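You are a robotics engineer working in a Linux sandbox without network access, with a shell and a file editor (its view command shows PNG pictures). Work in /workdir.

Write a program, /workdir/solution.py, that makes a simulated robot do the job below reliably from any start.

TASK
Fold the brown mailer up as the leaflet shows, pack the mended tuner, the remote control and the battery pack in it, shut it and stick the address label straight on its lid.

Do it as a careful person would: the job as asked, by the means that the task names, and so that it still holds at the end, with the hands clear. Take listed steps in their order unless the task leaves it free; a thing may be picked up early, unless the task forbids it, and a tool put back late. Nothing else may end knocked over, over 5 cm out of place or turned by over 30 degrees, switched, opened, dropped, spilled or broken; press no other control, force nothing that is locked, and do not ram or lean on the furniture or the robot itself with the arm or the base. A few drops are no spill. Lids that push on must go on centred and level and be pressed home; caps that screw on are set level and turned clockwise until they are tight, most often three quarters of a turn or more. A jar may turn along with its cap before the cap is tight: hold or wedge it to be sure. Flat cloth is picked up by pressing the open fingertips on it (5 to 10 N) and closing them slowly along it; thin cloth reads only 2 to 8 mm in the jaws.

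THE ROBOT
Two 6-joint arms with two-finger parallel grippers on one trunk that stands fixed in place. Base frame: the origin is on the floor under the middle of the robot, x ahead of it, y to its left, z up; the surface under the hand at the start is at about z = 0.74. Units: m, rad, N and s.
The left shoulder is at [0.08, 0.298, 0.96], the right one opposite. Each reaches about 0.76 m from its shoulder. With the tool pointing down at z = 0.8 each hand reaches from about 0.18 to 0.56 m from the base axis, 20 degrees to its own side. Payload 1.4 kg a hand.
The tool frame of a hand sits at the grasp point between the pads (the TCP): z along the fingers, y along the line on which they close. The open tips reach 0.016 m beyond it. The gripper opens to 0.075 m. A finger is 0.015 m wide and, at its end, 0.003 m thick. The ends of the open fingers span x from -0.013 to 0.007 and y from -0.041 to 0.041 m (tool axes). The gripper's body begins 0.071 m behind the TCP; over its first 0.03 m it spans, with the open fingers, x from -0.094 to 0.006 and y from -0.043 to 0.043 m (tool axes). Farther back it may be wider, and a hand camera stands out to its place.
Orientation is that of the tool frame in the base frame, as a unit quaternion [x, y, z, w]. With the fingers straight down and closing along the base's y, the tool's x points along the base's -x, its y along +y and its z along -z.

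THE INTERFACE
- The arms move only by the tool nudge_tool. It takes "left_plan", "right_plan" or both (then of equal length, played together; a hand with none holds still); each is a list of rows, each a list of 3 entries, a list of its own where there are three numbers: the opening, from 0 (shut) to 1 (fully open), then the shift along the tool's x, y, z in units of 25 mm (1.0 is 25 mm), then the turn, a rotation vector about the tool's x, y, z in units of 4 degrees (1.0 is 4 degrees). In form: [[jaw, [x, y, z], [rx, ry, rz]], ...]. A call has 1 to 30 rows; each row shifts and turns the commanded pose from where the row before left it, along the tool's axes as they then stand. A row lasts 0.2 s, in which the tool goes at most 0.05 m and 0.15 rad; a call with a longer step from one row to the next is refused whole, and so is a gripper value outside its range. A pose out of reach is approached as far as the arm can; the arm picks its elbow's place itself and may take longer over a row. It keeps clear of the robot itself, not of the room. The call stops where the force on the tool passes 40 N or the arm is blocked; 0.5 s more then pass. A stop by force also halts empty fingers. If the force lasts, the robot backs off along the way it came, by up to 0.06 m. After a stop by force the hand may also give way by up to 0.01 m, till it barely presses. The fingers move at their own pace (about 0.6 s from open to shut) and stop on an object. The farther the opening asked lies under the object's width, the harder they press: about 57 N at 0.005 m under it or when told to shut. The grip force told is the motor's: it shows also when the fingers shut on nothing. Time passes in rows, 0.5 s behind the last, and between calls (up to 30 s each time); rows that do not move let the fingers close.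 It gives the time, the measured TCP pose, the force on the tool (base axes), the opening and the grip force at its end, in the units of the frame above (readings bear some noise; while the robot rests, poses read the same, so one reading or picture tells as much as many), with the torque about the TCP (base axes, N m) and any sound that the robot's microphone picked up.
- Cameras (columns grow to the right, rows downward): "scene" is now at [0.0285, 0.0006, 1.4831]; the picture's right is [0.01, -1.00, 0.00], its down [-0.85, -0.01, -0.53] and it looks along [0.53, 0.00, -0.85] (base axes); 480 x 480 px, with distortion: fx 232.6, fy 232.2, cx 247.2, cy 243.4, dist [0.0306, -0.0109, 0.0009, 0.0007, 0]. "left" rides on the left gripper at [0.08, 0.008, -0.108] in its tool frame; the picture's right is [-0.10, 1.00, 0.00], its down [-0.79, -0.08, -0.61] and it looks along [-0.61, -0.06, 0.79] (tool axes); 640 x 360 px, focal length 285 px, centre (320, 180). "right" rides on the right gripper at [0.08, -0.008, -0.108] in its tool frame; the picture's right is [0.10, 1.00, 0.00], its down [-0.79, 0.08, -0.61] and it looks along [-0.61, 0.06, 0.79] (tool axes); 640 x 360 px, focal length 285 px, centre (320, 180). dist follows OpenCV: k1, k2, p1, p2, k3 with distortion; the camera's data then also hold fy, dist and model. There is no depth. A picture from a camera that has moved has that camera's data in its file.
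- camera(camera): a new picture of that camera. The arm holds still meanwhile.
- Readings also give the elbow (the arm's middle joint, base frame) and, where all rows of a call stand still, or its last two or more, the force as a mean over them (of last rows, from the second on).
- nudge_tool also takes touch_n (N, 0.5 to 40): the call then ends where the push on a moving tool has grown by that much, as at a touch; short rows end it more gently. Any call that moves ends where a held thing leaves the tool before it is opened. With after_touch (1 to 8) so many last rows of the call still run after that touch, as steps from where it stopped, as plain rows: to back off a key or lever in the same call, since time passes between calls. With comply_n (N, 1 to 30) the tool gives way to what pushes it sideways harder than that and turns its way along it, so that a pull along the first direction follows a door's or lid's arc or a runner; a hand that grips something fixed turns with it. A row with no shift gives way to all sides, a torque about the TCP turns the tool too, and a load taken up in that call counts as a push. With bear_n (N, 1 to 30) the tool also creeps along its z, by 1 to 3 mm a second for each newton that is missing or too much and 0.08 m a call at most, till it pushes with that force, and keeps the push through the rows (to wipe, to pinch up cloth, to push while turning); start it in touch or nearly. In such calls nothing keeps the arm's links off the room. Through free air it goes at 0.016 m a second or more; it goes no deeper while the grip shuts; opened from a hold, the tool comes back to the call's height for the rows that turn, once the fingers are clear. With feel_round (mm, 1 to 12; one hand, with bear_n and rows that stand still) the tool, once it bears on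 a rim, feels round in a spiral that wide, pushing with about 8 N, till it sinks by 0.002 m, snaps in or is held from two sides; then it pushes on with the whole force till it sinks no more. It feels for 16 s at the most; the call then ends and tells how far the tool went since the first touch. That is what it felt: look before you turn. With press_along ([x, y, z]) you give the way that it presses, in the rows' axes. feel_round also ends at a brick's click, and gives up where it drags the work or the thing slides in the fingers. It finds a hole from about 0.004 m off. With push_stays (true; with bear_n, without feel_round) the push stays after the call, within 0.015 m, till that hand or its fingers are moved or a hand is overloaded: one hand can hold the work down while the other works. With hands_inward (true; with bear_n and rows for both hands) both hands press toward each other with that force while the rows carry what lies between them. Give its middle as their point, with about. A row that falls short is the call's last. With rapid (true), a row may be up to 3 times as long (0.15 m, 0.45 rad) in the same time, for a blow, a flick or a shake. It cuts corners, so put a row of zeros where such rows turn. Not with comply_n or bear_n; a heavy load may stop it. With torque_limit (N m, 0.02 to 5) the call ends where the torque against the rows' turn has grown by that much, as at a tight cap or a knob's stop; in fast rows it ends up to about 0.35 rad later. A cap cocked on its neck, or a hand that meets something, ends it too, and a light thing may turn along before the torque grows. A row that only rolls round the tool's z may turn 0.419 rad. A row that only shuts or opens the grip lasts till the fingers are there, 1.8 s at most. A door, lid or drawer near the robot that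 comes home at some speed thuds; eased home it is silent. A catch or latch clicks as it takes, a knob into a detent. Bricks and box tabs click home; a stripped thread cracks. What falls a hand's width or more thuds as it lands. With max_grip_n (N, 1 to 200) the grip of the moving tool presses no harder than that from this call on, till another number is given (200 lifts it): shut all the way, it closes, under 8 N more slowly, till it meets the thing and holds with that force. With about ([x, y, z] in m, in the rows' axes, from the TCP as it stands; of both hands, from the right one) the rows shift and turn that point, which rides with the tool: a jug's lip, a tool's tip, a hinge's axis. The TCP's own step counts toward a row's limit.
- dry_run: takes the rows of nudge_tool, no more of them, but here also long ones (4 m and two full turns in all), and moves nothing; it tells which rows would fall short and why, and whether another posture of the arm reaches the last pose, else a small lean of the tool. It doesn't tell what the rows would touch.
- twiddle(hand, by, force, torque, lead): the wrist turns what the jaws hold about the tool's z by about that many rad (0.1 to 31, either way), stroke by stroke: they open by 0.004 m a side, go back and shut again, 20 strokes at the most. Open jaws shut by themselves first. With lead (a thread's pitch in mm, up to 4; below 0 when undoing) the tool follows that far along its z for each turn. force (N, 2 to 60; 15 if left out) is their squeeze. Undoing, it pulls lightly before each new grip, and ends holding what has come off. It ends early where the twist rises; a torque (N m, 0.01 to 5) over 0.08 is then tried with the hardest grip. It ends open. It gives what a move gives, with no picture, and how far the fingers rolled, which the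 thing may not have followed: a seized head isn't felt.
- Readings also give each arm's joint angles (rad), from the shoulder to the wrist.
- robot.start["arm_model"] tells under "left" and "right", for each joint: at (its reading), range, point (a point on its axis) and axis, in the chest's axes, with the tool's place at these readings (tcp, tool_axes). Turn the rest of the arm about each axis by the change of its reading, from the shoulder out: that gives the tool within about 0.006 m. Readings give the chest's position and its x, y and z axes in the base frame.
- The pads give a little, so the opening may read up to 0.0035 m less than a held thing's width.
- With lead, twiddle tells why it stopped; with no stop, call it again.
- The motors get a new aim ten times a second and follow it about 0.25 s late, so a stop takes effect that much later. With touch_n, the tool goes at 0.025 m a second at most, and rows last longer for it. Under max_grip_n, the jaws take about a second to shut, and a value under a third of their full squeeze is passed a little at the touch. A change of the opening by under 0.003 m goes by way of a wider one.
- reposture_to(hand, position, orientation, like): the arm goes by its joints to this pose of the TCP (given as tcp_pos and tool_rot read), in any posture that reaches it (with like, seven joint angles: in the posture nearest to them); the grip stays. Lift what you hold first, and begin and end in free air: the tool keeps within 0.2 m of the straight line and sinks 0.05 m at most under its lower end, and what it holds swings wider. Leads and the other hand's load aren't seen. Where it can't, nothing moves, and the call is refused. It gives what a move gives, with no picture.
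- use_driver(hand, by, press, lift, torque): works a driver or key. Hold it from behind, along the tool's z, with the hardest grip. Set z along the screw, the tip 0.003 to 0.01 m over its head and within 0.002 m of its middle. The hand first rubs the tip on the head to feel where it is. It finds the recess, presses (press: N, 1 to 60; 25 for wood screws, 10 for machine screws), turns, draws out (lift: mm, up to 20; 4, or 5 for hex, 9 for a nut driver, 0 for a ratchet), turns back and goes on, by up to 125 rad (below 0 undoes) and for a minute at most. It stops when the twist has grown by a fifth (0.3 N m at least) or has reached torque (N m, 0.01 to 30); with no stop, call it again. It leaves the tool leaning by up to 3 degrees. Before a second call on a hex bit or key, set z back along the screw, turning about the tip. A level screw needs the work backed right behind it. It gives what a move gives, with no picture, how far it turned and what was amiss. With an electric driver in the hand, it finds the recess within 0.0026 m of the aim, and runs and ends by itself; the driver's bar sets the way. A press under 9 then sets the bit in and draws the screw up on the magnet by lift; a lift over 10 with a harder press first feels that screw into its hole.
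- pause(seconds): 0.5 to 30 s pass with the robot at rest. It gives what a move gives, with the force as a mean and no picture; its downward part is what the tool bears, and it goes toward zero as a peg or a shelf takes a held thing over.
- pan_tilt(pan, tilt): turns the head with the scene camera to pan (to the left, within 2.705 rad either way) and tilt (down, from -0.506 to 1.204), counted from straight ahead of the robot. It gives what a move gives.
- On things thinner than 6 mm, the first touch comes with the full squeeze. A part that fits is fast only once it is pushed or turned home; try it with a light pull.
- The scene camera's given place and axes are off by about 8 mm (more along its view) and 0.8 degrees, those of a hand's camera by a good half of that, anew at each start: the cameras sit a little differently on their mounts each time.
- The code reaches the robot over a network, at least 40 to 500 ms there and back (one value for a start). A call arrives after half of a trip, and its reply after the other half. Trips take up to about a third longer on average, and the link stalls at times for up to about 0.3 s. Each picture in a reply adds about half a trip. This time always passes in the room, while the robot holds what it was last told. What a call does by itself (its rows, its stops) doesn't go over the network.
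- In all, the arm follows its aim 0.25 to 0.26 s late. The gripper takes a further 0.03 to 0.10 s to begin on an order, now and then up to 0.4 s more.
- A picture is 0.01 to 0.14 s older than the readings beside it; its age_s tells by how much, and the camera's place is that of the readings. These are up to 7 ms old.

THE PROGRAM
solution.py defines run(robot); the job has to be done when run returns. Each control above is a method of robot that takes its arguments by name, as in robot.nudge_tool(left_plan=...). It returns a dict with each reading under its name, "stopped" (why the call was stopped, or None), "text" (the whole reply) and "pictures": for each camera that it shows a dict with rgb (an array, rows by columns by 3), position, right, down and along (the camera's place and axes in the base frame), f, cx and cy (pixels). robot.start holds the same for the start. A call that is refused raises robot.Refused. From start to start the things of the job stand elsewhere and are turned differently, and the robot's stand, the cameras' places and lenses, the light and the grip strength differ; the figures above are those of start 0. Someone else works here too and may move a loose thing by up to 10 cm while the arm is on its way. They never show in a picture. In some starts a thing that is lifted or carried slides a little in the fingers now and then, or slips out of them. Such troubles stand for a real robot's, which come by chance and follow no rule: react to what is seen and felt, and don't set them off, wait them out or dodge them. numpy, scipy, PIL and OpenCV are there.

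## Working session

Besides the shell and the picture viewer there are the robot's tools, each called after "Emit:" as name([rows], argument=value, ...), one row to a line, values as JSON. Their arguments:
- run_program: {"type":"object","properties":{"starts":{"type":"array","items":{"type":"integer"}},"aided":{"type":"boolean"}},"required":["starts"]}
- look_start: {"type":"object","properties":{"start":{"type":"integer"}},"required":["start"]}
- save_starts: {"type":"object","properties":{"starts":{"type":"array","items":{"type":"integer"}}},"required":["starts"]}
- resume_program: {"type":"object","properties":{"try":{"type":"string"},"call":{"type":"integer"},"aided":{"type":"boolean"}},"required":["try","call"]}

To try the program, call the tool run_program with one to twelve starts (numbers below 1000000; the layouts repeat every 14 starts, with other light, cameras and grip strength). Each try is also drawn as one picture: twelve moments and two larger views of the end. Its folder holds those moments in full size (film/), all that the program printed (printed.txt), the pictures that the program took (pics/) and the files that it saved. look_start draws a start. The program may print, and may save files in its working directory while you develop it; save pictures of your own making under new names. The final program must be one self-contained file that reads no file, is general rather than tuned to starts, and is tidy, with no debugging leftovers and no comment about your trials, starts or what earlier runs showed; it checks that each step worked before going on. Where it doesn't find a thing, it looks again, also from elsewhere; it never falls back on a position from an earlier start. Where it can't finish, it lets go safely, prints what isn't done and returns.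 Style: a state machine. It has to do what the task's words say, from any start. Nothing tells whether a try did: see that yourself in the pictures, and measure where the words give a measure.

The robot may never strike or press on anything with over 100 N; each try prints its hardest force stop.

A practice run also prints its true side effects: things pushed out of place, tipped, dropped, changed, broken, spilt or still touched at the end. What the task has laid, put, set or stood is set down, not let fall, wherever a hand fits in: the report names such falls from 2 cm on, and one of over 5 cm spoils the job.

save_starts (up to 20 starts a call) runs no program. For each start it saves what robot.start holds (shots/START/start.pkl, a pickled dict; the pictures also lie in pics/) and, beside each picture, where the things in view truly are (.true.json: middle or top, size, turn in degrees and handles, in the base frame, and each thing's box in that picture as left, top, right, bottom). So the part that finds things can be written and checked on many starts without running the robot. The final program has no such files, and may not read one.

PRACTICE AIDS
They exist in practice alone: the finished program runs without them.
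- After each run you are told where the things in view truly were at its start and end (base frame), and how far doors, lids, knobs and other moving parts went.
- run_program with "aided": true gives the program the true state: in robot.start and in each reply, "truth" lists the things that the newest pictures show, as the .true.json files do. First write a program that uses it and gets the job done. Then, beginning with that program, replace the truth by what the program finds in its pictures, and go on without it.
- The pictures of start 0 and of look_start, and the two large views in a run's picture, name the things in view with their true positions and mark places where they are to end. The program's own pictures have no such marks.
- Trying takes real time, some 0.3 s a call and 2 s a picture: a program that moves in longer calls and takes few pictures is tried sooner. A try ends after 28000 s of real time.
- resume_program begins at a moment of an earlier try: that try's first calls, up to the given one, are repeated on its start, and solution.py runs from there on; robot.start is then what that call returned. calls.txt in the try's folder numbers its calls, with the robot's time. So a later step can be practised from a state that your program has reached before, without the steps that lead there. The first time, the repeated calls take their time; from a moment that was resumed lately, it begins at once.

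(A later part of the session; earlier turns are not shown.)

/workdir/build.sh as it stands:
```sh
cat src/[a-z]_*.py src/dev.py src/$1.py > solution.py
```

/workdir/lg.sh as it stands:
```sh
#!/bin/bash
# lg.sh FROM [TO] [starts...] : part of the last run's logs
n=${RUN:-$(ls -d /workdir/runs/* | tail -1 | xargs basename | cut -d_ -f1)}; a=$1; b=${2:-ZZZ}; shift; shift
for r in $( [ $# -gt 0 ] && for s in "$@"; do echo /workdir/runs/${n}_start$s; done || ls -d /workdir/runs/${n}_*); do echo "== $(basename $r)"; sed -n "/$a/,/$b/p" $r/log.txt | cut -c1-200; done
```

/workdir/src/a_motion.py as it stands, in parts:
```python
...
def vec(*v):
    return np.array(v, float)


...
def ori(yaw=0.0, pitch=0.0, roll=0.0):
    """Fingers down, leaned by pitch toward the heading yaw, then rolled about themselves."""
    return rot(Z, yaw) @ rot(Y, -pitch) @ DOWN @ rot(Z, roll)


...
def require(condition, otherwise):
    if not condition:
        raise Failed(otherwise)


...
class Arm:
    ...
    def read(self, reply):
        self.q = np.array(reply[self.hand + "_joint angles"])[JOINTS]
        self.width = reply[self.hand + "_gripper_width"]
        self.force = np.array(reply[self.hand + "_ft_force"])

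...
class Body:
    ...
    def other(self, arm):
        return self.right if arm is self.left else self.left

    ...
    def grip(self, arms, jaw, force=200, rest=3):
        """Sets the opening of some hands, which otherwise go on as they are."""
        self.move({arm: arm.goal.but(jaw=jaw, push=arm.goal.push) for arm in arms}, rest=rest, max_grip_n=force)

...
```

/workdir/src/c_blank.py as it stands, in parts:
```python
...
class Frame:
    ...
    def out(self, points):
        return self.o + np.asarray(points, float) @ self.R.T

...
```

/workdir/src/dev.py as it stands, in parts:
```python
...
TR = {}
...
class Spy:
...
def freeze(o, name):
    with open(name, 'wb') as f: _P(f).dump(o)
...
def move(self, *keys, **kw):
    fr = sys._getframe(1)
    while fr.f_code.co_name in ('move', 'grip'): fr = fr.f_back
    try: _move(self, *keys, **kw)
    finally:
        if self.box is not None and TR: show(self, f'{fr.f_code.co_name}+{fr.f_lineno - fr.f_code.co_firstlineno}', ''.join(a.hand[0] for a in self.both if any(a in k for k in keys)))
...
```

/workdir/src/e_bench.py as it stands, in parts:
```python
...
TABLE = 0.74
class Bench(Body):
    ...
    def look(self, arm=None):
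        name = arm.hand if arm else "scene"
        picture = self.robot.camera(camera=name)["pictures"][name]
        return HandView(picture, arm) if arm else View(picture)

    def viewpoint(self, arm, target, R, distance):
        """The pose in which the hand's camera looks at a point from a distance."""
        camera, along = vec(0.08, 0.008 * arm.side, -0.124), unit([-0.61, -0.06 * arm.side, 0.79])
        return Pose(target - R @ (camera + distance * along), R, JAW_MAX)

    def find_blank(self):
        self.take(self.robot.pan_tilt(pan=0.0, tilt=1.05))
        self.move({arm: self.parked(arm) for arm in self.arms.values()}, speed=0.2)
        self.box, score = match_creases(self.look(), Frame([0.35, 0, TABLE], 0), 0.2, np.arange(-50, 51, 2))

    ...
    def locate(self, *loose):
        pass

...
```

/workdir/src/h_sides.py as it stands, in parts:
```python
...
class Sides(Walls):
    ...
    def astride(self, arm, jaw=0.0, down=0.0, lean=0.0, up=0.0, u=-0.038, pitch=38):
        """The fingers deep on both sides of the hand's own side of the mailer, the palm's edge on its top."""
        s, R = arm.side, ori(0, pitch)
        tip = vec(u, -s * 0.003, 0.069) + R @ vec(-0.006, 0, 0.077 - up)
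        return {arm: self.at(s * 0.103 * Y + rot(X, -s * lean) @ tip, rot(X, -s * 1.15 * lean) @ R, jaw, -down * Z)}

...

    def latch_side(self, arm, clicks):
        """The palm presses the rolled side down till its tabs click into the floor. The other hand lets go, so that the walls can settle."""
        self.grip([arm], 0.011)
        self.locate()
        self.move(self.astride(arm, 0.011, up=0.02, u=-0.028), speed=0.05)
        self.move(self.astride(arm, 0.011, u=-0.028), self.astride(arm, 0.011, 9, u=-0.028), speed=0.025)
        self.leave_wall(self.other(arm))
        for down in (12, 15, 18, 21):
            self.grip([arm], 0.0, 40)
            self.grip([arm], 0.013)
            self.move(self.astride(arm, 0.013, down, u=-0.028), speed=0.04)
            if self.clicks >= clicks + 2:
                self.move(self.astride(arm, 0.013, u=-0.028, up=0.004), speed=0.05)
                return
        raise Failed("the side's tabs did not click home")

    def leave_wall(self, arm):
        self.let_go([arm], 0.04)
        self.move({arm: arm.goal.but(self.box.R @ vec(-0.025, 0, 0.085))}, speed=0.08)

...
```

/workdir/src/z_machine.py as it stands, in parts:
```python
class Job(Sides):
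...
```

```bash
cd /workdir; for r in 087 088 089; do RUN=$r bash lg.sh latch_side 'change_sides\|## pack' | grep -v "latch_side+[24]:" ; done | cut -c1-130
```

```text
== 087_start5
#225 latch_side+5: (434,-36)y6 lt=68 li=110 | le(-12,-2,6)F(-5,0,22)w11.0
#226 let_go+2: (434,-36)y6  | re(0,2,0)F(1,-1,3)w2.3
#227 let_go+3: (434,-36)y6 rfe=89 rbe=74 | re(0,1,0)F(0,1,1)
#228 leave_wall+2: (434,-36)y6 F=83 B=89 rbe=61 lt=65 li=114 | re(0,0,0)F(-1,-2,-2)
#229 latch_side+8: (434,-37)y6 B=83 | le(-13,-2,6)F(-7,1,24)w8.7
#230 latch_side+9: (434,-37)y6 t1 lt=68 li=109 | le(-13,-3,6)F(-5,1,22)w12.8
#231 latch_side+10: (434,-37)y6 t1  | le(-13,-3,5)F(-5,0,26)w12.8
#232 latch_side+8: (433,-38)y5 li=111 ro=1 | le(-12,-2,5)F(-4,2,24)w8.7
#233 latch_side+9: (433,-38)y5 li=110 | le(-12,-3,5)F(-5,0,24)w12.5
#234 latch_side+10: (433,-38)y5  | le(-14,-1,2)F(-4,0,27)w12.5
#235 latch_side+8: (433,-38)y5 lt=70 | le(-14,0,2)F(-3,1,27)w8.7
#236 latch_side+9: (433,-38)y5 t1 lt=78 li=101 | le(-14,-1,2)F(-2,-1,26)w12.5
   !! heard: click, click
#237 latch_side+10: (433,-38)y5 t1 F=84 lt=80 li=100 | le(-15,0,0)F(-3,-1,28)w12.5
#238 latch_side+12: (434,-39)y4  | le(2,-5,8)F(-1,2,0)w12.5
## change_sides call 238 t 334
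   !! heard: click, click
#290 latch_side+5: (436,51)y1 rt=81 ri=98 | re(-10,1,2)F(-4,-1,20)w11.3
#291 let_go+2: (436,51)y1  | le(2,-2,1)F(-2,1,3)w8.7
#292 let_go+3: (436,51)y1 lt=78 | le(1,-1,1)F(0,0,-1)
#293 leave_wall+2: (436,51)y1 rt=82 | le(0,1,0)F(0,0,-3)
#294 latch_side+8: (436,52)y1  | re(-10,1,1)F(-3,1,18)w8.7
#295 latch_side+9: (436,52)y1 t1 rfe=90 rbe=90 ri=96 | re(-10,2,2)F(-2,0,18)w12.8
#296 latch_side+10: (436,52)y1 t1 rt=84 | re(-11,2,0)F(-1,2,21)w12.8
#297 latch_side+12: (436,52)y1  | re(-3,-1,1)F(2,1,-1)w12.8
#298 let_go+2: (436,52)y1  | re(1,-1,-1)F(0,0,0)w12.8
#299 let_go+3: (436,52)y1  | re(1,0,0)F(-1,-1,1)
#300 leave_wall+2: (436,52)y1  | re(0,-1,-3)F(0,-1,-2)
## pack call 303 t 408
== 088_start0
   !! stopped in row 1 (left hand): the held thing left the tool; the commanded pose is now the measured one
#316 latch_side+5: (434,13)y-3  | le(-11,-2,5)F(-5,0,24)w11.2
#317 let_go+2: (434,13)y-3 rfe=85 | re(1,-1,-1)F(2,0,5)w2.2
#318 let_go+3: (434,13)y-3 F=83 rfe=78 rbe=69 li=111 | re(2,-2,0)F(1,-1,1)
#319 leave_wall+2: (434,13)y-3 rbe=64 | re(-4,-2,-7)F(0,-1,-1)
#320 latch_side+8: (434,12)y-3  | le(-10,-2,6)F(-4,1,24)w8.7
#321 latch_side+9: (434,12)y-3 t1 lt=79 li=100 | le(-10,-2,5)F(-4,-1,22)w12.6
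   !! heard: click, click
#322 latch_side+10: (434,12)y-3 t1 lt=81 li=98 | le(-11,-2,4)F(-3,0,25)w12.6
#323 latch_side+12: (434,12)y-4  | le(-2,-2,5)F(1,-1,2)w12.6
## change_sides call 323 t 445
   !! heard: click, click
#386 latch_side+5: (433,86)y-2 rt=81 ri=99 | re(-10,-1,2)F(-5,0,18)w10.9
#387 let_go+2: (433,86)y-2  | le(3,0,1)F(-2,1,3)w8.7
#388 let_go+3: (433,86)y-2 rt=82 ri=98 | le(3,1,1)F(0,-1,0)
#389 leave_wall+2: (433,86)y-2  | le(-2,0,-2)F(0,1,-1)
#390 latch_side+8: (433,86)y-1 t1 rt=84 | re(-10,-1,2)F(-5,0,18)w9.2
#391 latch_side+9: (433,86)y-1 t2 ri=96 | re(-10,0,2)F(-4,-1,17)w13.2
#392 latch_side+10: (432,86)y-1 t2  | re(-10,0,2)F(-2,-1,20)w13.2
#393 latch_side+12: (432,86)y-1  | re(-2,0,1)F(4,3,0)w13.4
#394 let_go+2: (432,86)y-1  | re(1,-2,-1)F(0,1,0)w13.4
#395 let_go+3: (432,86)y-1  | re(1,-2,-1)F(2,1,-1)
#396 leave_wall+2: (432,86)y-1  | re(-1,0,1)F(0,-2,-2)
## pack call 399 t 530
== 089_start12
   !! stopped in row 11 (left hand): the held thing left the tool; the commanded pose is now the measured one
#243 latch_side+5: (427,-43)y11 lt=59 li=119 | le(-12,-2,6)F(-6,0,22)w10.8
#244 let_go+2: (427,-43)y11 F=88 lt=61 li=117 | re(2,0,2)F(-2,0,3)w2.2
#245 let_go+3: (427,-43)y11 F=87 rfe=76 rbe=76 lt=68 li=111 | re(4,0,3)F(-1,0,3)
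#246 leave_wall+2: (427,-43)y11 F=83 rbe=74 | re(-3,0,-3)F(0,-1,-3)
#247 latch_side+8: (427,-43)y10 rbe=68 | le(-12,-2,5)F(-6,2,23)w8.8
#248 latch_side+9: (427,-43)y10 B=85 rbe=61 lt=69 li=110 | le(-12,-3,5)F(-5,0,22)w12.8
#249 latch_side+10: (427,-43)y10  | le(-13,-3,5)F(-4,1,24)w12.8
#250 latch_side+8: (426,-44)y10  | le(-12,-3,5)F(-7,3,26)w8.8
#251 latch_side+9: (426,-44)y10 t1 B=84 lt=78 li=102 ro=4 | le(-13,-4,4)F(-4,1,25)w12.5
   !! heard: click, click
#252 latch_side+10: (426,-44)y10 t1 lt=80 li=99 | le(-14,-3,2)F(-3,1,28)w12.8
#253 latch_side+12: (427,-45)y9  | le(0,-5,6)F(-1,2,-1)w12.8
## change_sides call 253 t 361
   !! heard: click, click
#316 latch_side+5: (427,36)y-3 rt=82 ri=98 | re(-8,0,2)F(-2,2,19)w11.0
#317 let_go+2: (427,36)y-3  | le(1,-1,0)F(-2,1,3)w8.8
#318 let_go+3: (427,36)y-3 lt=78 | le(1,0,0)F(0,1,0)
#319 leave_wall+2: (427,36)y-3  | le(-2,2,-2)F(0,1,-2)
#320 latch_side+8: (427,36)y-3 rt=84 | re(-9,0,2)F(-2,1,20)w8.8
#321 latch_side+9: (427,36)y-3 t1 ri=96 | re(-9,1,2)F(-1,2,17)w12.5
#322 latch_side+10: (427,36)y-3 t1  | re(-10,1,1)F(-2,1,21)w12.8
#323 latch_side+12: (427,36)y-3  | re(-2,1,3)F(2,3,2)w12.8
#324 let_go+2: (427,36)y-3  | re(1,-1,0)F(0,-1,0)w12.8
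#325 let_go+3: (425,33)y-2  | re(1,-1,0)F(0,-1,0)
#326 leave_wall+2: (425,33)y-2  | re(1,-1,0)F(0,-1,-3)
## pack call 329 t 448
```

```bash
cd /workdir; python3 - <<'E'
s=open('src/h_sides.py').read()
a=s.index('    def latch_side'); b=s.index('    def leave_wall')
s=s[:a]+'''    def latch_side(self, arm, clicks):
        """The palm presses the rolled side down till its tabs click into the floor, at last with the other hand off, so that the walls can settle."""
        def clicks_under(force):
            self.move(self.astride(arm, 0.013, force, u=-0.028), speed=0.04)
            self.grip([arm], 0.0, 40)
            self.grip([arm], 0.013, rest=4)
            return self.clicks >= clicks + 2

        self.grip([arm], 0.011)
        self.locate()
        self.move(self.astride(arm, 0.011, up=0.02, u=-0.028), speed=0.05)
        self.move(self.astride(arm, 0.011, u=-0.028), self.astride(arm, 0.011, 6, u=-0.028), speed=0.025)
        latched = any(clicks_under(force) for force in (11, 14))
        self.leave_wall(self.other(arm))
        require(latched or any(clicks_under(force) for force in (14, 17, 20, 22, 22)), "the side's tabs did not click home")
        self.move(self.astride(arm, 0.013, u=-0.028, up=0.004), speed=0.05)

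'''+s[b:]
open('src/h_sides.py','w').write(s)
E
cat old/exp40.py; echo ------; cat old/g_lid.py; echo -----; cat old/exp41.py; echo -----; cat old/exp42.py; echo ------; cat old/exp44.py; echo -----; cat old/exp54.py
```

```text
def shift(j,H,to):
    up=0.08*Z-0.01*j.box.R[:,0]
    j.move({H:j.at((-0.02,H.side*0.2,0.13),ori(0,38),0.04)},{H:by_wall(j,H,jaw=0.04).but(up)},speed=0.2);j.move({H:by_wall(j,H,jaw=0.04)},speed=0.08)
    j.move({H:by_wall(j,H)},rest=3,max_grip_n=200);show(j,f'held {H.width}')
    j.box=to;j.move({H:by_wall(j,H).but(0.002*Z)},speed=0.06);j.move({H:by_wall(j,H,jaw=0.035)},rest=3)
    j.move({H:by_wall(j,H,jaw=0.035).but(0.08*Z-0.01*j.box.R[:,0])},speed=0.1);j.move({H:j.at((-0.04,H.side*0.22,0.13),ori(0,38),0.04)},{H:j.parked(H)},speed=0.2);j.look();show(j,'moved');retrack(j)
def run(robot):
    j=resume(robot,'062_start12',234)
    L,R=j.left,j.right;retrack(j)
    hub=Pose((0.28,0.32,0.88),ori(-10,5),0.075);via=j.at((-0.06,0.21,0.13),ori(-60,5),0.075);j.move({L:via},{L:hub},speed=0.2)
    for name,turn,width,pitch,pp,u,v,lean in (('mended tuner',0,0.054,20,20,0.024,0.03,-12),('battery pack',90,0.054,35,23,0.024,-0.048,-12)):
        t=TR[name];yaw=wrap(t['yaw']+turn,180)
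        grip=Pose([*t['centre'][:2],TABLE+0.004+0.006*sind(pitch)],ori(yaw,pitch),min(JAW_MAX,width+0.03))
        j.move({L:grip.but(0.07*Z)},speed=0.2);j.look(L);j.move({L:grip.but(0.015*Z)},speed=0.08);j.move({L:grip},speed=0.025)
        j.move({L:grip.but(jaw=0)},rest=3,max_grip_n=200);show(j,f'grip {L.width}','l')
        put=j.at((u,v,CARD+0.003+0.006*sind(pitch)+width/2*abs(sind(lean))),rot(Y,lean)@ori(-90,pp));up=0.11*Z-0.5*u*j.box.R[:,0]
        j.move({L:grip.but(0.05*Z,jaw=0)},{L:hub.but(jaw=0)},{L:via.but(jaw=0)},{L:put.but(up)},speed=0.15);show(j,f'over {L.width}','l')
        j.move({L:put.but(0.1*up)},speed=0.08);j.move({L:put},speed=0.025);show(j,f'down {L.width}','l')
        j.move({L:put.but(jaw=width+0.005)},rest=3);j.move({L:put.but(up,jaw=width+0.005)},speed=0.1);j.look(L);show(j,'up','l')
        print(name,j.box.into(TR[name]['centre']),TR[name]['yaw']-j.box.yaw);retrack(j)
        j.move({L:via},{L:hub},speed=0.2)
    j.move({L:j.parked(L)},speed=0.2);j.look();retrack(j)
    shift(j,R,Frame([0.45,0,TABLE],0))
------


def wing(j, A, th, lid, ph, al, jaw=0.0, push=(0, 0, 0), out=0.0, a=0.192, w=0.042):
    s = A.side
    out -= 0.014
    P = j.on(('wing', s), {'back': th, 'lid': lid, ('wing', s): ph}, (a + out * sind(al), s * (0.092 + w + out * cosd(al)), 0.0015), ori(-s * (90 + al), 90, -s * 90), jaw)
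    return P.but(push=j.box.R @ vec(*push))


def on_tuck(j, A, lid, ta, load=1.0, r=0.045):
    Rp, t = placement('tuck', {'back': 89, 'lid': lid, 'tuck': ta})
    R = rot(Y, np.interp(lid + ta, (35, 160), (5, -20))) @ ori(-A.side * 90, 50)
    return j.at(Rp @ vec(0.262 + r, A.side * 0.03, -0.003) + t, R, 0, load * crease_moment(max(ta, 0), 0.176) / r * Rp[:, 2])


def on_wing(j, A, lid, ph, load=1.0, down=0.0, w=0.04):
    s = A.side
    Rp, t = placement(('wing', s), {'back': 89, 'lid': lid, ('wing', s): ph})
    R = ori(-s * np.interp(ph, (45, 110), (92, 78)), 68)
    return j.at(Rp @ vec(0.222, s * (0.092 + w), -0.003) + t, R, 0, load * 0.125 / w * Rp[:, 2] - down * Z)


def over_ridge(j, A, lid, ta, r, b, down=0.0, up=0.0):
    f = {'back': 89, 'lid': lid, 'tuck': ta}
    P, Q = folded('tuck', f, (0.262 + r, A.side * 0.025, -0.001)), folded('lid', f, (0.262 - b, A.side * 0.025, -0.003))
    d = Q - P
    return j.at((P + Q) / 2 + up * Z, rot(Y, -np.degrees(np.arctan2(d[2], d[0]))) @ ori(-A.side * 90, 35), np.linalg.norm(d), -down * Z)


def cup(j, A, lid, v, al=12, jaw=0.042, inward=0.0, closing=0.0, a=0.215, gap=0.0):
    s = A.side
    return j.on('lid', {'back': 89, 'lid': lid}, (a, s * v, jaw / 2 - gap), ori(-s * (90 + al), 90, -s * 90), jaw, (0, -s * inward, closing))


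def by_tuck(j, A, lid, ta, jaw=0.0, out=0.0, down=0.0, al=0, r=0.04, flip=1):
    s = A.side
    P = j.on('tuck', {'back': 89, 'lid': lid, 'tuck': ta}, (0.262 + r + out * sind(al), s * (0.064 + out * cosd(al)), 0.0015), ori(-s * (90 + al), 90, -s * 90 * flip), jaw)
    return P.but(push=-down * Z)
-----
def run(robot):
    j=resume(robot,'063_start12',270)
    L,R=j.left,j.right;retrack(j);LR=(L,R)
    def W(A,lid,ph,al=45,jaw=0,down=0,out=0,inward=0): return wing(j,A,87,lid,ph,al,jaw,(0,-A.side*inward,-down),out,a=0.216,w=0.044)
    j.move({A:W(A,0,0,40,0.05,out=0.06) for A in LR},speed=0.2);j.move({A:W(A,0,0,45,0.05) for A in LR},speed=0.08)
    j.move({A:W(A,0,0) for A in LR},rest=4,max_grip_n=60);show(j,f'pinch {L.width} {R.width}')
    j.move(*[{L:W(L,5,ph,down=2),R:W(R,5,20,down=2)} for ph in (35,70,95,125)],speed=0.06);show(j,'twisted')
    j.move({L:W(L,5,95,down=2)},{L:W(L,5,66,down=2)},*[{R:W(R,5,ph,down=2)} for ph in (45,70,95,125)],speed=0.06);show(j,'twisted')
    j.move({R:W(R,5,95)},{A:W(A,5,62) for A in LR},speed=0.08);j.move({A:W(A,5,62,jaw=0.03) for A in LR},rest=4,max_grip_n=200)
    j.move({A:W(A,5,62,jaw=0.03,out=0.06) for A in LR},{L:by_tuck(j,L,0,0,0.05,0.06,al=30,r=0.03),R:cup(j,R,5,0.17)});j.look();retrack(j);show(j,'off')
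    T=lambda ta,jaw=0,out=0,down=0: by_tuck(j,L,0,ta,jaw,out,down,al=30,r=0.03)
    j.move({L:T(0,0.05)},speed=0.08);j.move({L:T(0)},rest=4,max_grip_n=60);show(j,f'pinch {L.width}')
    j.move(*[{L:T(ta,down=3)} for ta in (0,25,50,70,88)],speed=0.06);j.look();show(j,'tuck')
    j.move({L:T(65,down=1)},{L:T(42)},speed=0.08);j.move({L:T(42,0.03)},rest=4,max_grip_n=200)
    j.move({L:T(42,0.03,0.08)},{L:cup(j,L,5,0.17)});j.look();retrack(j);show(j,'off')
    j.move({A:cup(j,A,3,0.125,gap=0.006,jaw=0.048,a=0.21) for A in LR})
    j.move({A:cup(j,A,3,0.09,gap=0.006,jaw=0.048,inward=1.5,a=0.21) for A in LR},{A:cup(j,A,5,0.07,inward=3,a=0.21) for A in LR},speed=0.04);j.look();show(j,'cups');retrack(j)
    for lid in (20,38,55):
        j.move({A:cup(j,A,lid,0.07,inward=3,closing=1.4,a=0.215,jaw=0.038) for A in LR},speed=0.04);show(j,f'lid{lid}')
    j.move({A:cup(j,A,55,0.1,a=0.215,jaw=0.038) for A in LR},{A:cup(j,A,55,0.15,a=0.215,jaw=0.038) for A in LR},speed=0.05);j.look();show(j,'free')
-----
def run(robot):
    j=resume(robot,'064_start12',289)
    L,R=j.left,j.right;retrack(j);LR=(L,R)
    C=lambda lid,v,front,gap,**k:{A:cup(j,A,lid,v,al=16,jaw=front+gap,gap=gap,a=0.212,**k) for A in LR}
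    j.move(C(0,0.13,0.036,0.03))
    j.move(C(0,0.1,0.038,0.03,inward=1),C(0,0.082,0.038,0.02,inward=2),C(3,0.07,0.036,0.002,inward=3),speed=0.04);j.look();show(j,'cups');retrack(j)
    for lid in (20,38,55):
        j.move(C(lid,0.07,0.036,0.0,inward=3,closing=1.4),speed=0.04);show(j,f'lid{lid}')
    j.look()
    j.move(C(55,0.1,0.036,0),C(55,0.15,0.036,0),speed=0.05);j.look();show(j,'free')
------
def run(robot):
    j=resume(robot,'065_start12',295)
    L,R=j.left,j.right;j.look();retrack(j);LR=(L,R)
    C=lambda A,lid,v,front,gap,**k:cup(j,A,lid,v,al=16,jaw=front+gap,gap=gap,a=0.212,**k)
    def O(lid,ta,r,b,gap=0.0,load=0.0,down=0.0,jaw=None,gap2=0.0):
        f={'back':90,'lid':lid,'tuck':ta}
        P,Q=folded('tuck',f,(0.262+r,-0.02,-0.001-gap)),folded('lid',f,(0.262-b,-0.02,-0.002-gap-gap2));d=Q-P
        F=load*0.2/r*placement('tuck',f)[0][:,2]
        return {L:j.at((P+Q)/2,rot(Y,-np.degrees(np.arctan2(d[2],d[0])))@ori(-90,35),np.linalg.norm(d) if jaw is None else jaw,F-down*Z),
                R:C(R,lid,0.066,0.004,-0.004).but(push=-j.box.R@F*(1,1,0.6)-1.5*Z)}
    j.move({A:C(A,50,0.068,0.034,0,inward=3,closing=1.4) for A in LR},speed=0.04)
    j.move({R:C(R,50,0.066,0.004,-0.004,inward=3,closing=1.4)},speed=0.02,rest=4,max_grip_n=60);j.look();show(j,f'sandwich {R.width}');retrack(j)
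    j.move({L:C(L,50,0.1,0.036,0),R:O(50,0,1,1)[R]},{L:C(L,50,0.15,0.036,0)},speed=0.05);j.look();show(j,'free');retrack(j)
    j.move({L:j.at((-0.02,0.15,0.18),ori(-90,60),0.06)},O(50,38,0.048,0.015,0.02),speed=0.15);j.look(L);show(j,'over')
    j.move(O(50,38,0.048,0.015,gap2=0.008),speed=0.05)
    for k in ((50,60,0.048,0.02,0,0.5),(50,80,0.046,0.025,0,0.9),(52,100,0.042,0.032,0,1),(55,120,0.038,0.035,0,0.4),(68,112,0.038,0.035,0,0,2)):
        j.move(O(*k,gap2=0.008*(k[1]<90)),speed=0.04);j.look(L);show(j,f'{k[:2]} {L.width}')
    j.move({R:C(R,68,0.068,0.016,0)},rest=3);j.move({R:C(R,68,0.13,0.016,0)},speed=0.06);j.look(L);show(j,'R out');retrack(j)
    j.move({L:O(69,96,0.03,0.035,0,0,3,0.058)[L]},rest=3,max_grip_n=200);j.look(L);show(j,'open','l')
    def top(lid,down): return j.at(folded('lid',{'back':90,'lid':lid},(0.227,0,-0.003)),ori(-90,35),0.06,(0,0,-down),1)
    for lid,d in ((80,3),(90,4),(90,9)):
        j.move({L:top(lid,d)},speed=0.03);j.look(L);show(j,f'press {lid}','l')
    j.move({L:top(90,0)},{L:top(90,0).but(0.07*Z)},speed=0.04);j.look(L);j.look();show(j,'off','l')
-----
HALT=False
def run(robot):
    j=resume(robot,'068_start12',331);L,R=j.left,j.right
    j.look();retrack(j)
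    def top(z=0.08,n=0): return {A:j.at((0.0,A.side*0.07,z),ori(-A.side*50,25),0,(0,0,-n)) for A in (L,R)}
    j.move(top(0.14),top(0.1),max_grip_n=200);j.move(top(),top(n=4),speed=0.025)
    a=j.box;keys=[]
    for s in np.linspace(0,1,6)[1:]:
        j.box=Frame(a.o+s*(vec(0.45,-0.06,TABLE)-a.o),a.yaw+s*(22-a.yaw));keys.append(top(n=4))
    j.move(*keys,speed=0.05);j.move(top(),top(0.15));j.move({L:j.parked(L),R:Pose((0.3,-0.36,0.92),ori(0,10),0.04)},speed=0.2);j.look();retrack(j)
    t=TR['address label'];TR.setdefault('label feeder',t);F=Frame(t['centre'],t['yaw']+90);F=Frame(F.out([-0.0167,0,0]),F.yaw)
    y,d=0.038,(0,-0.8,1);fl=1;print(j.box.o,j.box.yaw)
    def P(an,be,jaw=0,push=(0,0,0),r=0.018,by=(0,0,0)):
        Rt=F.R@rot(Y,be)@ori(0,90,90*fl);f=-np.sign(Rt[:,1]@F.R@vec(sind(be),0,cosd(be)));d=vec(-cosd(an),0,sind(an))
        return Pose(F.out((r+0.014)*d+by+y*Y)+0.014*Rt[:,2]-f*jaw/2*Rt[:,1],Rt,jaw,F.R@vec(*push))
    def see(tag,A=R):
        j.look(A);print(j.robot.n,tag,F.into(R.now.p),(F.R.T@R.force).round(),L.force,[(TR[k]['centre'],TR[k]['tilt'],TR[k]['yaw']) for k in ('address label','brown mailer') if k in FRESH])
        return abs(TR['address label']['tilt']-TR['label feeder']['tilt'])>3 or TR['label feeder']['tilt']>15
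    j.move({R:P(10,70,0.04,by=(-0.03,0,0.04))},{R:P(10,70,0.04,by=(-0.03,0,0.002))},max_grip_n=200)
    j.move(*[{R:P(an,70,0.04)} for an in (14,30,45,65)],speed=0.03)
    j.move({R:P(70,70)},speed=0.02,rest=3)
    j.move({R:P(75,75,0,16*unit(d))},speed=0.04,rest=3);see('peel')
    j.move({R:P(75,75,by=(0,0,0.1))});see('up')
    F=Frame(j.box.out((-0.0167,-0.02,0.086)),j.box.yaw)
    def Q(u,v,z=0.0): return j.at((u,v-0.02,0.083+z),ori(-75,40))
    j.move({R:P(45,45,by=(0.02,0,0.08))},{L:Q(0.03,0.06,0.05).but(jaw=0.07)});see('over',L);j.look()
    for be,x,z in ((45,0.032,0.056),(45,0.026,0.046),(45,0.012,0.032),(45,0.003,0.016),(45,0,0.004)):
        j.move({R:P(be,be,by=(x,0,z))},speed=0.03);see(z,L)
    j.move({L:Q(0.02,0.0,0.03)});j.hold_down(L,Q(0.02,0.0),5);see('press',R)
    j.move({R:P(45,45,0.012,by=(0,0,0.004))},speed=0.03,rest=3);see('open',R)
    j.move({R:P(42,45,0.012,r=0.05)},speed=0.03);see('out',R)
    j.move({R:P(60,55,0.012,r=0.09)});see('out',R)
    j.let_up(L,0.06);see('up',R)
```

```bash
cd /workdir; cat mock.py; cat reach.py; cat clear.py | head -120
```

```text
"""Kinematic stand-in for the robot: catches crashes and reach problems offline."""
import sys, pickle, json, runpy, os, numpy as np
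from scipy.spatial.transform import Rotation as Rot
sys.path.insert(0,'/workdir/src')
import kin
class Mock:
    class Refused(Exception): pass
    def __init__(s,n):
        s.start=pickle.load(open(f'/workdir/shots/{n}/start.pkl','rb'))
        T={}
        for c in ['scene','left','right']:
            for t in json.load(open(f'/workdir/shots/{n}/pics/000_{c}.true.json'))['things']: T[t['name']]=t
        s.truth=list(T.values()); s.start['truth']=s.truth
        s.K={h:kin.Kin(s.start,h) for h in('left','right')}
        s.q={h:k.q0.copy() for h,k in s.K.items()}; s.qc={h:k.q0.copy() for h,k in s.K.items()}
        s.c={h:k.fk(k.q0) for h,k in s.K.items()}; s.w={h:0.075 for h in s.K}; s.t=0; s.calls=0
    def adopt(s,j):
        s.j=j;s.truth=[]
        for h,a in j.arms.items():
            s.q[h]=a.q.copy();s.qc[h]=a.q.copy();s.c[h]=(a.sent.p.copy(),a.sent.R.copy())
    def rep(s):
        r={'stopped':None,'text':'t: 0','t':s.t,'truth':s.truth,'pictures':{}}
        for h in s.K:
            r[h+'_joint angles']=list(np.insert(s.q[h],2,0)); r[h+'_gripper_width']=s.w[h]; r[h+'_ft_force']=[0,0,0]; r[h+'_torque']=[0,0,0]; r[h+'_gripper_force']=0
            p,R=s.K[h].fk(s.q[h]); r[h+'_tcp_pos']=list(p); r[h+'_tool_rot']=list(Rot.from_matrix(R).as_quat())
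        return r
    def nudge_tool(s,**kw):
        s.calls+=1
        n=max(len(kw.get(h+'_plan',[])) for h in s.K);assert n<=30;worst={}
        for i in range(n):
            for h in s.K:
                if not kw.get(h+'_plan'): continue
                j,d,w=kw[h+'_plan'][i]
                d=np.array(d)*0.025;w=np.radians(np.array(w)*4)
                assert np.linalg.norm(d)<=0.05 and np.linalg.norm(w)<=0.15 and 0<=j<=1
                p,R=s.c[h]; s.c[h]=(p+R@d,R@Rot.from_rotvec(w).as_matrix()); s.w[h]=j*0.075
                s.qc[h],e=s.K[h].ik(*s.c[h],s.qc[h],8)
                f=np.array([0.005,0.0165+0.016*np.sin(s.qc[h][1]),0.0175,0.015,0.0125,0.0125])
                s.q[h]=np.clip(s.q[h],s.qc[h]-f,s.qc[h]+f)
            for k,v in s.margins(kw,i==n-1).items(): worst[k]=min(v,worst.get(k,1))
        w=' '.join(f'{k}:{v*1000:.0f}' for k,v in worst.items() if v<(-0.012 if 'body' in k else 0.012 if k=='arms' else 0))
        if w: s.say('   !! margin',w)
        s.t+=0.2*n+0.9
        for h in s.K: s.q[h]=s.j.arms[h].q_goal.copy()
        return s.rep()
    def margins(s,kw,last):
        S={};o={};D=lambda a,b:np.linalg.norm(a[:,None]-b,axis=2).min()
        slab=lambda v:np.hypot(np.maximum(v[:,0]-0.15,0),np.maximum(np.maximum(v[:,2]-0.89,0.81-v[:,2]),0)).min()
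        def sk(h,q):
            p,R,pts,_=s.K[h].fk(q,True)
            return (np.vstack([np.linspace(pts[i],pts[i+1],12) for i in (2,3,4)]),np.linspace(pts[5],p,8),(p+R@[0.085,0,-0.119])[None])
        for h in s.K:
            S[h]=sk(h,s.qc[h]);o[h[0]+'body']=min(slab(S[h][0])-0.068,slab(S[h][2])-0.03)
        P=[(S['left'],S['right'])]+[(S[h],sk(k,s.j.arms[k].q_goal)) for h,k in (('left','right'),('right','left')) if kw.get(h+'_plan') and (last or not kw.get(k+'_plan'))]
        o['arms']=min(D(a[0],b[0]) for a,b in P)-0.1;o['hand-arm']=min(min(D(a[0],b[1]),D(a[1],b[0])) for a,b in P)-0.09;o['cam-arm']=min(min(D(a[0],b[2]),D(a[2],b[0])) for a,b in P)-0.06
        return o
    def pause(s,seconds): s.t+=seconds; return s.rep()
    def reposture_to(s,**k): return s.rep()
    def pan_tilt(s,**k): return s.rep()
    def camera(s,camera): return {'stopped':None,'text':'taken','truth':s.truth,'pictures':{camera:s.start['pictures'][camera]}}
if __name__=='__main__':
    np.seterr(all="ignore")
    os.makedirs('/tmp/mock'+sys.argv[1],exist_ok=True); os.chdir('/tmp/mock'+sys.argv[1])
    m=Mock(int(sys.argv[1])); g={'__name__':'sol'}; exec(compile(open('/workdir/solution.py').read(),'/workdir/solution.py','exec'),g)
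    def measure(j):
        t=g['TR']['brown mailer'];j.box=g['Frame']([*t['centre'][:2],.74],t['yaw']+90)
    g['Job'].measure_arms=measure; g['cal_report']=lambda j:0
    m.say=g['print'];init=g['Body'].__init__
    def hook(j,r): m.j=j;init(j,r)
    g['Body'].__init__=hook
    sys.path.insert(0,'/workdir');import clear
    OBS=clear.obstacles(int(sys.argv[1]))
    mv=g['Body'].move;aims=g['Arm'].aims;rec={}
    def aims2(a,poses,lead):
        q=a.q_goal
        for p in poses: q=a.solve(p.p,p.R,q)[0];rec.setdefault(a,[]).append((q,p.jaw))
        return aims(a,poses,lead)
    mv=g['_move']
    def move(j,*k,**o):
        rec.clear();r=mv(j,*k,**o);n=max(len(v) for v in rec.values());worst=(99,)
        for i in sorted(set(list(range(0,n,2))+[n-1])):
            st=[rec[a][i] if a in rec else (a.q_goal,a.goal.jaw) for a in j.arms.values()]
            if np.linalg.norm(np.subtract(*[a.fk(q)[0] for a,(q,w) in zip(j.arms.values(),st)]))>0.4: continue
            c=clear.near(*[{k:v[::2] for k,v in clear.armparts(a,q,w).items()} for a,(q,w) in zip(j.arms.values(),st)],0.012)
            if c: worst=min(worst,c[0]+(f'{i+1}/{n}',))
        if worst[0]<99: m.say('   !! hands',*worst)
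        worst=(99,)
        for a,v in rec.items():
            for i in sorted(set(list(range(0,n,3))+[n-1])):
                c=clear.room({k:p[::2] for k,p in clear.armparts(a,*v[i]).items()},OBS,0.008)
                if c: worst=min(worst,c[0]+(a.hand[0],f'{i+1}/{n}',))
        if worst[0]<99: m.say('   !! room',*worst)
        return r
    g['_move']=move;g['Arm'].aims=aims2
    if 'resume(robot' in open('/workdir/solution.py').read().split('def run(')[-1]: m.start['truth']=[]
    g['run'](m)
    print('time',round(m.t),'calls',m.calls); out=[]
    for l in open('log.txt'):
        if '!!' in l: out.append(l.strip()[3:80].replace('margin ',''))
        elif out: print(l.split(':')[0].strip()[:36],'<-','; '.join(out));out=[]
    if out: print('end <-','; '.join(out))
"""fast IK-only run of states: reach(states, setup) -> worst misses"""
from lib import *
import lib,sys
sys.path.insert(0,'/workdir/src');import kin
class R0: start=pickle.load(open('/workdir/shots/12/start.pkl','rb')); n=0
K={h:kin.Kin(R0.start,h) for h in HANDS}
lib.holds=lambda *a:True; lib.require=lambda *a:None
class Fast(Job):
    def __init__(s): super().__init__(R0); s.bad={}
    def locate(s,*a): pass
    def catch_up(s,*a,**k): pass
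    def move(s,*keys,**k):
        s.clicks+=1
        fr=sys._getframe(1)
        while fr.f_code.co_name in('move','grip'): fr=fr.f_back
        tag=f'{fr.f_code.co_name[:12]}+{fr.f_lineno-fr.f_code.co_firstlineno}'
        arms=[a for a in s.both if any(a in k for k in keys)]
        for st in between({a:a.goal for a in arms},keys,0.05,0.3):
            for a,p in st.items():
                q,m=a.solve(p.p,p.R);a.q=a.q_goal=q;a.goal=p
                pts=K[a.hand].fk(q,True)[2];v=np.vstack([np.linspace(pts[i],pts[i+1],5) for i in (2,3,4)])
                b=0.068-np.hypot(np.maximum(v[:,0]-0.15,0),np.maximum(np.maximum(v[:,2]-0.89,0.81-v[:,2]),0)).min()
                if m>0.002 and m*1000>s.bad.get(tag+a.hand[0],(0,))[0]: s.bad[tag+a.hand[0]]=(round(m*1000),'J'+''.join(str(i+1) for i in range(6) if min(abs(q[i]-a.limits[i]))<1e-3))
                if b>0.008: s.bad[tag+'body']=max((round(b*1000),''),s.bad.get(tag+'body',(0,'')))
    def text(s): return ' '.join(f'{k}:{v[0]}{v[1]}' for k,v in s.bad.items())
"""offline clearance tool"""
from lib import *
from scipy.spatial import cKDTree
def fill(poly,step):
    poly=np.array(poly,float);lo,hi=poly.min(0),poly.max(0)
    g=np.stack(np.meshgrid(np.arange(lo[0],hi[0]+1e-9,step),np.arange(lo[1],hi[1]+1e-9,step)),-1).reshape(-1,2)
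    c=(poly*1e4).astype(np.float32)
    g=g[[cv2.pointPolygonTest(c,(float(a*1e4),float(b*1e4)),False)>=0 for a,b in g]]
    e=[np.linspace(a,b,int(np.linalg.norm(b-a)/step*1.5)+2) for a,b in zip(poly,np.roll(poly,-1,0))]
    return np.vstack([g]+e)
def boxpts(lo,hi,step=0.006):
    ax=[np.linspace(a,b,max(2,int((b-a)/step)+1)) for a,b in zip(lo,hi)]
    g=np.stack(np.meshgrid(*ax),-1).reshape(-1,3)
    return g[(np.isclose(g,lo)|np.isclose(g,hi)).any(1)]
def cyl(a,b,r,step=0.007):
    a,b=np.array(a,float),np.array(b,float);w=unit(b-a);e=unit(np.cross(w,[0.3,0.5,0.81]));f=np.cross(w,e)
    t=np.linspace(0,2*np.pi,max(4,int(2*np.pi*r/step)),endpoint=False);ring=np.outer(np.cos(t),e)+np.outer(np.sin(t),f)
    return np.vstack([p+r*ring for p in np.linspace(a,b,int(np.linalg.norm(b-a)/step)+2)]+[p+k*r*ring for p in (a,b) for k in (0.33,0.66)])
_F=fill(np.array([(6,0),(-6,0),(-40,37),(-60,51),(-94,62),(-94,75),(6,75)])/1000,0.003)
def handparts(jaw):
    o={}
    for s,n in ((1,'f+'),(-1,'f-')):
        o[n]=np.vstack([np.c_[_F[:,0],s*(jaw/2+k*(0.003+0.27*_F[:,1])),-_F[:,1]] for k in (0,0.5,1)])
    o['plate']=boxpts((-0.094,-0.043,-0.1),(0.006,0.043,-0.075))
    o['motor']=cyl((-0.044,0,-0.1),(-0.044,0,-0.215),0.029)
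    o['cam']=np.vstack([boxpts((0.07,-0.02,-0.15),(0.102,0.02,-0.118)),cyl((-0.015,0,-0.138),(0.07,0,-0.138),0.004)])
    return o
def armparts(arm,q,jaw):
    p,R,J=arm.true_fk(q);o={k:p+v@R.T for k,v in handparts(jaw).items()}
    Rr,t=np.eye(3),np.zeros(3);pts=[];qq=q+arm.offset
    for i in range(6):
        pt=Rr@arm.points[i]+t;pts.append(pt);Rr=Rr@expm(arm.axes[i]*(qq[i]-arm.q0[i]));t=pt-Rr@arm.points[i]
    w=p+R@vec(-0.044,0,-0.185);a4=J[3:,3];p4=pts[3]+a4*(a4@(w-pts[3]));p3=pts[2]+a4*(a4@(w-pts[2]));d=unit(p4-w)
    o['wrist']=np.vstack([cyl(w+0.03*d,p4,0.03),cyl(p4-0.035*a4,p4+0.035*a4,0.033)]);o['fore']=cyl(p4,p3,0.03,0.012);o['knob']=cyl(w+arm.side*0.04*J[3:,4],w+arm.side*0.095*J[3:,4],0.032)
    return o
_P={k:np.c_[f,np.full(len(f),CARD/2)] for k,v in PANELS.items() for f in [fill(v[3][:,:2],0.003)]}
def boxparts(B,folds): return {(k if isinstance(k,str) else k[0]+'+-'[k[1]<0]):B.out(folded(k,folds,v)) for k,v in _P.items()}
def near(A,Bp,limit):
    out=[]
    for kb,b in Bp.items():
        T=cKDTree(b)
        for ka,a in A.items():
            d=T.query(a,distance_upper_bound=limit)[0].min()
            if d<limit: out.append((round(d*1000),ka,kb))
    return sorted(out)
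def report(tag,B,folds,key,limit=0.012,skip=()):
    parts={};s=tag;W=[]
    for arm,pose in key.items():
        q,miss=arm.solve(pose.p,pose.R)
        if miss>0.002:
            for q0 in ([0,.55,1.5,.9,1.57,0],[0,.8,1.7,-.5,1.57,0]):
                q2,m2=arm.solve(pose.p,pose.R,np.array(q0,float))
                if m2<miss-0.001:q,miss=q2,m2;s+=' JUMP'
        arm.q_goal=q;A=parts[arm]=armparts(arm,q,pose.jaw)
        s+=f' | {arm.hand[0]} q{np.degrees(q).round().astype(int)}'+(f' MISS{miss*1000:.0f}' if miss>0.002 else '')
        s+=''.join(f' {a}/{b}:{d}' for d,a,b in near(A,boxparts(B,folds),limit) if not(a[0]=='f' and a!='fore' and b in skip))
        for k,v in A.items():
            z=v[:,2].min()-TABLE
            if z<(0.025 if k not in('f+','f-') else -0.001): s+=f' {k}/table:{z*1000:.0f}'
        w=pose.p+pose.R@vec(-0.044,0,-0.185);c=pose.p+pose.R@vec(0.085,0,-0.135);W.append((w,c))
        if w[0]<0.26: s+=f' wrist@{w[0]*1000:.0f},{w[2]*1000:.0f}'
        if c[0]<0.21: s+=f' cam@{c[0]*1000:.0f},{c[2]*1000:.0f}'
    if len(parts)==2:
        n=near(*parts.values(),0.03);N=np.linalg.norm
        if N(W[0][0]-W[1][0])<0.19: s+=f' ww{N(W[0][0]-W[1][0])*1000:.0f}'
        cw=min(N(W[0][0]-W[1][1]),N(W[0][1]-W[1][0]))
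        if cw<0.13: s+=f' cw{cw*1000:.0f}'
        if n:s+=f' || hands {n[0]}'
    print(s)
def nominal():
    st=pickle.load(open('/workdir/shots/12/start.pkl','rb'));return Arm(st,'left'),Arm(st,'right')
def on(B,panel,folds,p,R,jaw=0.003):
    Rp,t=placement(panel,folds);return Pose(B.out(Rp@vec(*p)+t),B.R@Rp@R,jaw)

def obstacles(n):
    T=shot(n)[1];O={}
    for k in ('mended tuner','remote control','battery pack'):
        if k in T: t=T[k];O[k.split()[0]]=(Frame(t['centre'],t['yaw']),vec(*t['size'])/2)
    t=T['address label'];F=Frame([*t['centre'][:2],0.7775],t['yaw']+90)
    O['feeder']=(Frame(F.out([0.021,0,0]),F.yaw),vec(0.071,0.06,0.0375))
    O['table']=(Frame([0.7,0,0.64],0),vec(0.58,1,0.1))
    return O
def room(parts,O,limit=0.015):
    out=[]
    for kb,(F,h) in O.items():
        for ka,p in parts.items():
            if kb=='table' and ka in('f+','f-'): continue
            d=np.abs(F.into(p))-h;d=(np.linalg.norm(np.maximum(d,0),axis=1)+np.minimum(d.max(1),0)).min()
            if d<limit: out.append((round(d*1000),ka,kb))
    return sorted(out)
```

View /workdir/runs/089_start12/film.png

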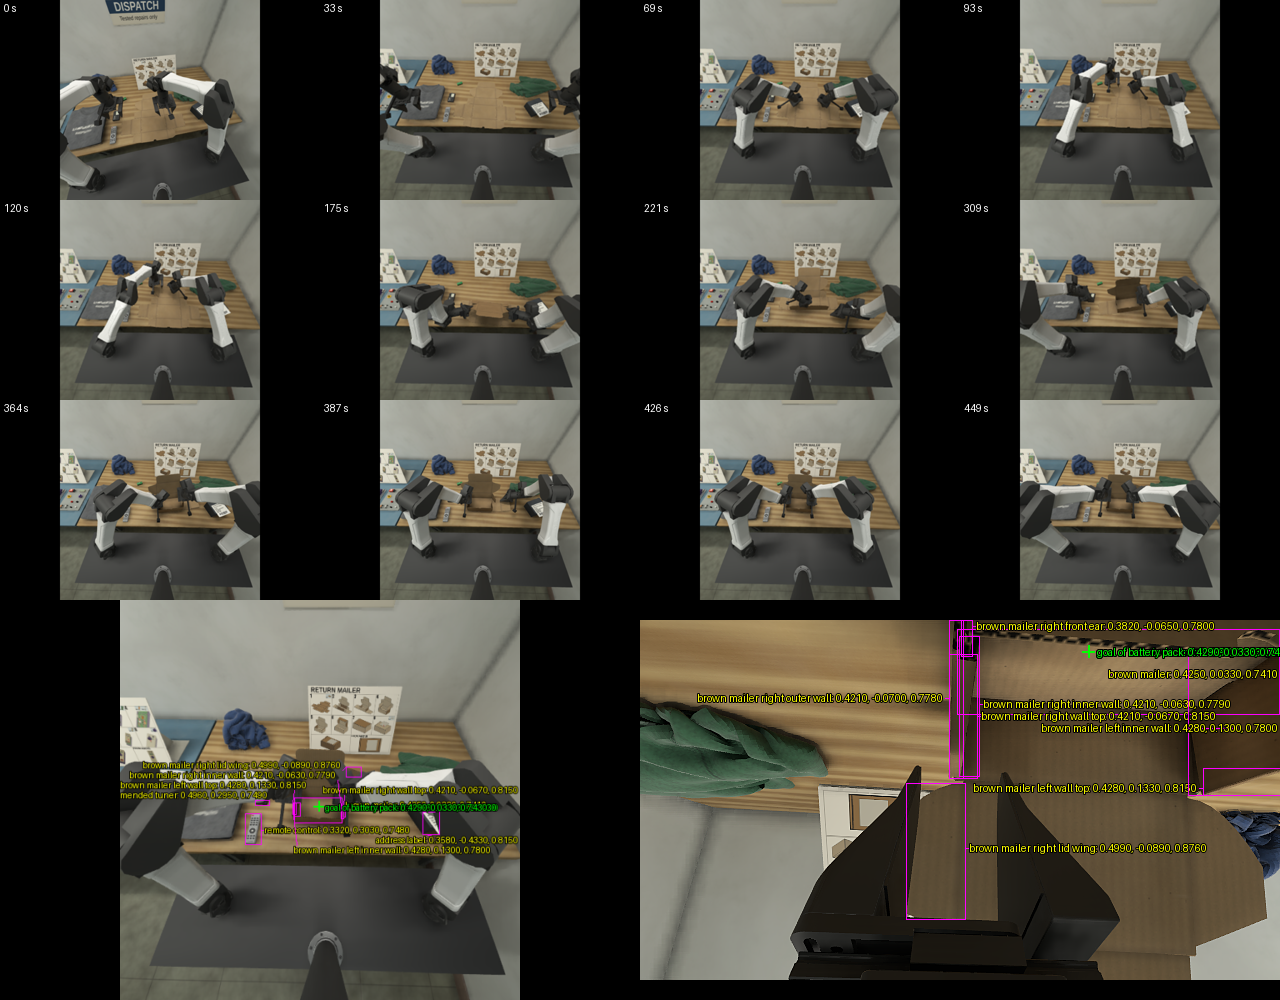

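```bash
cd /workdir; cat > src/exp63.py <<'E'
def run(robot):
    j=Job(Spy(robot));L,R=j.both
    j.find_blank();out={'scene':j.look()}
    vs=[]
    for x,y,h,p in ((0.36,0.28,0,-30),(0.6,0.28,0,0)):
        j.move({L:j.viewpoint(L,vec(x,y,TABLE),ori(h,p),0.36),R:j.viewpoint(R,vec(*TR['address label']['centre']),ori(0,-30 if p else -10),0.25)},speed=0.2,rest=2)
        vs+=[j.look(L),j.look(R)]
    out['hands']=vs
    freeze((j,out,dict(TR)),'survey.pkl')
E
bash build.sh exp63; python3 mock.py 8
```

```text
time 8 calls 3
#5 run+5 <- miss left 30 [ 1 20 92 82 89  1]; miss right 5 [-30  26  95  82 105 -28]
#8 run+5 <- miss left 23 [ 1 40 65 75 90  1]
```

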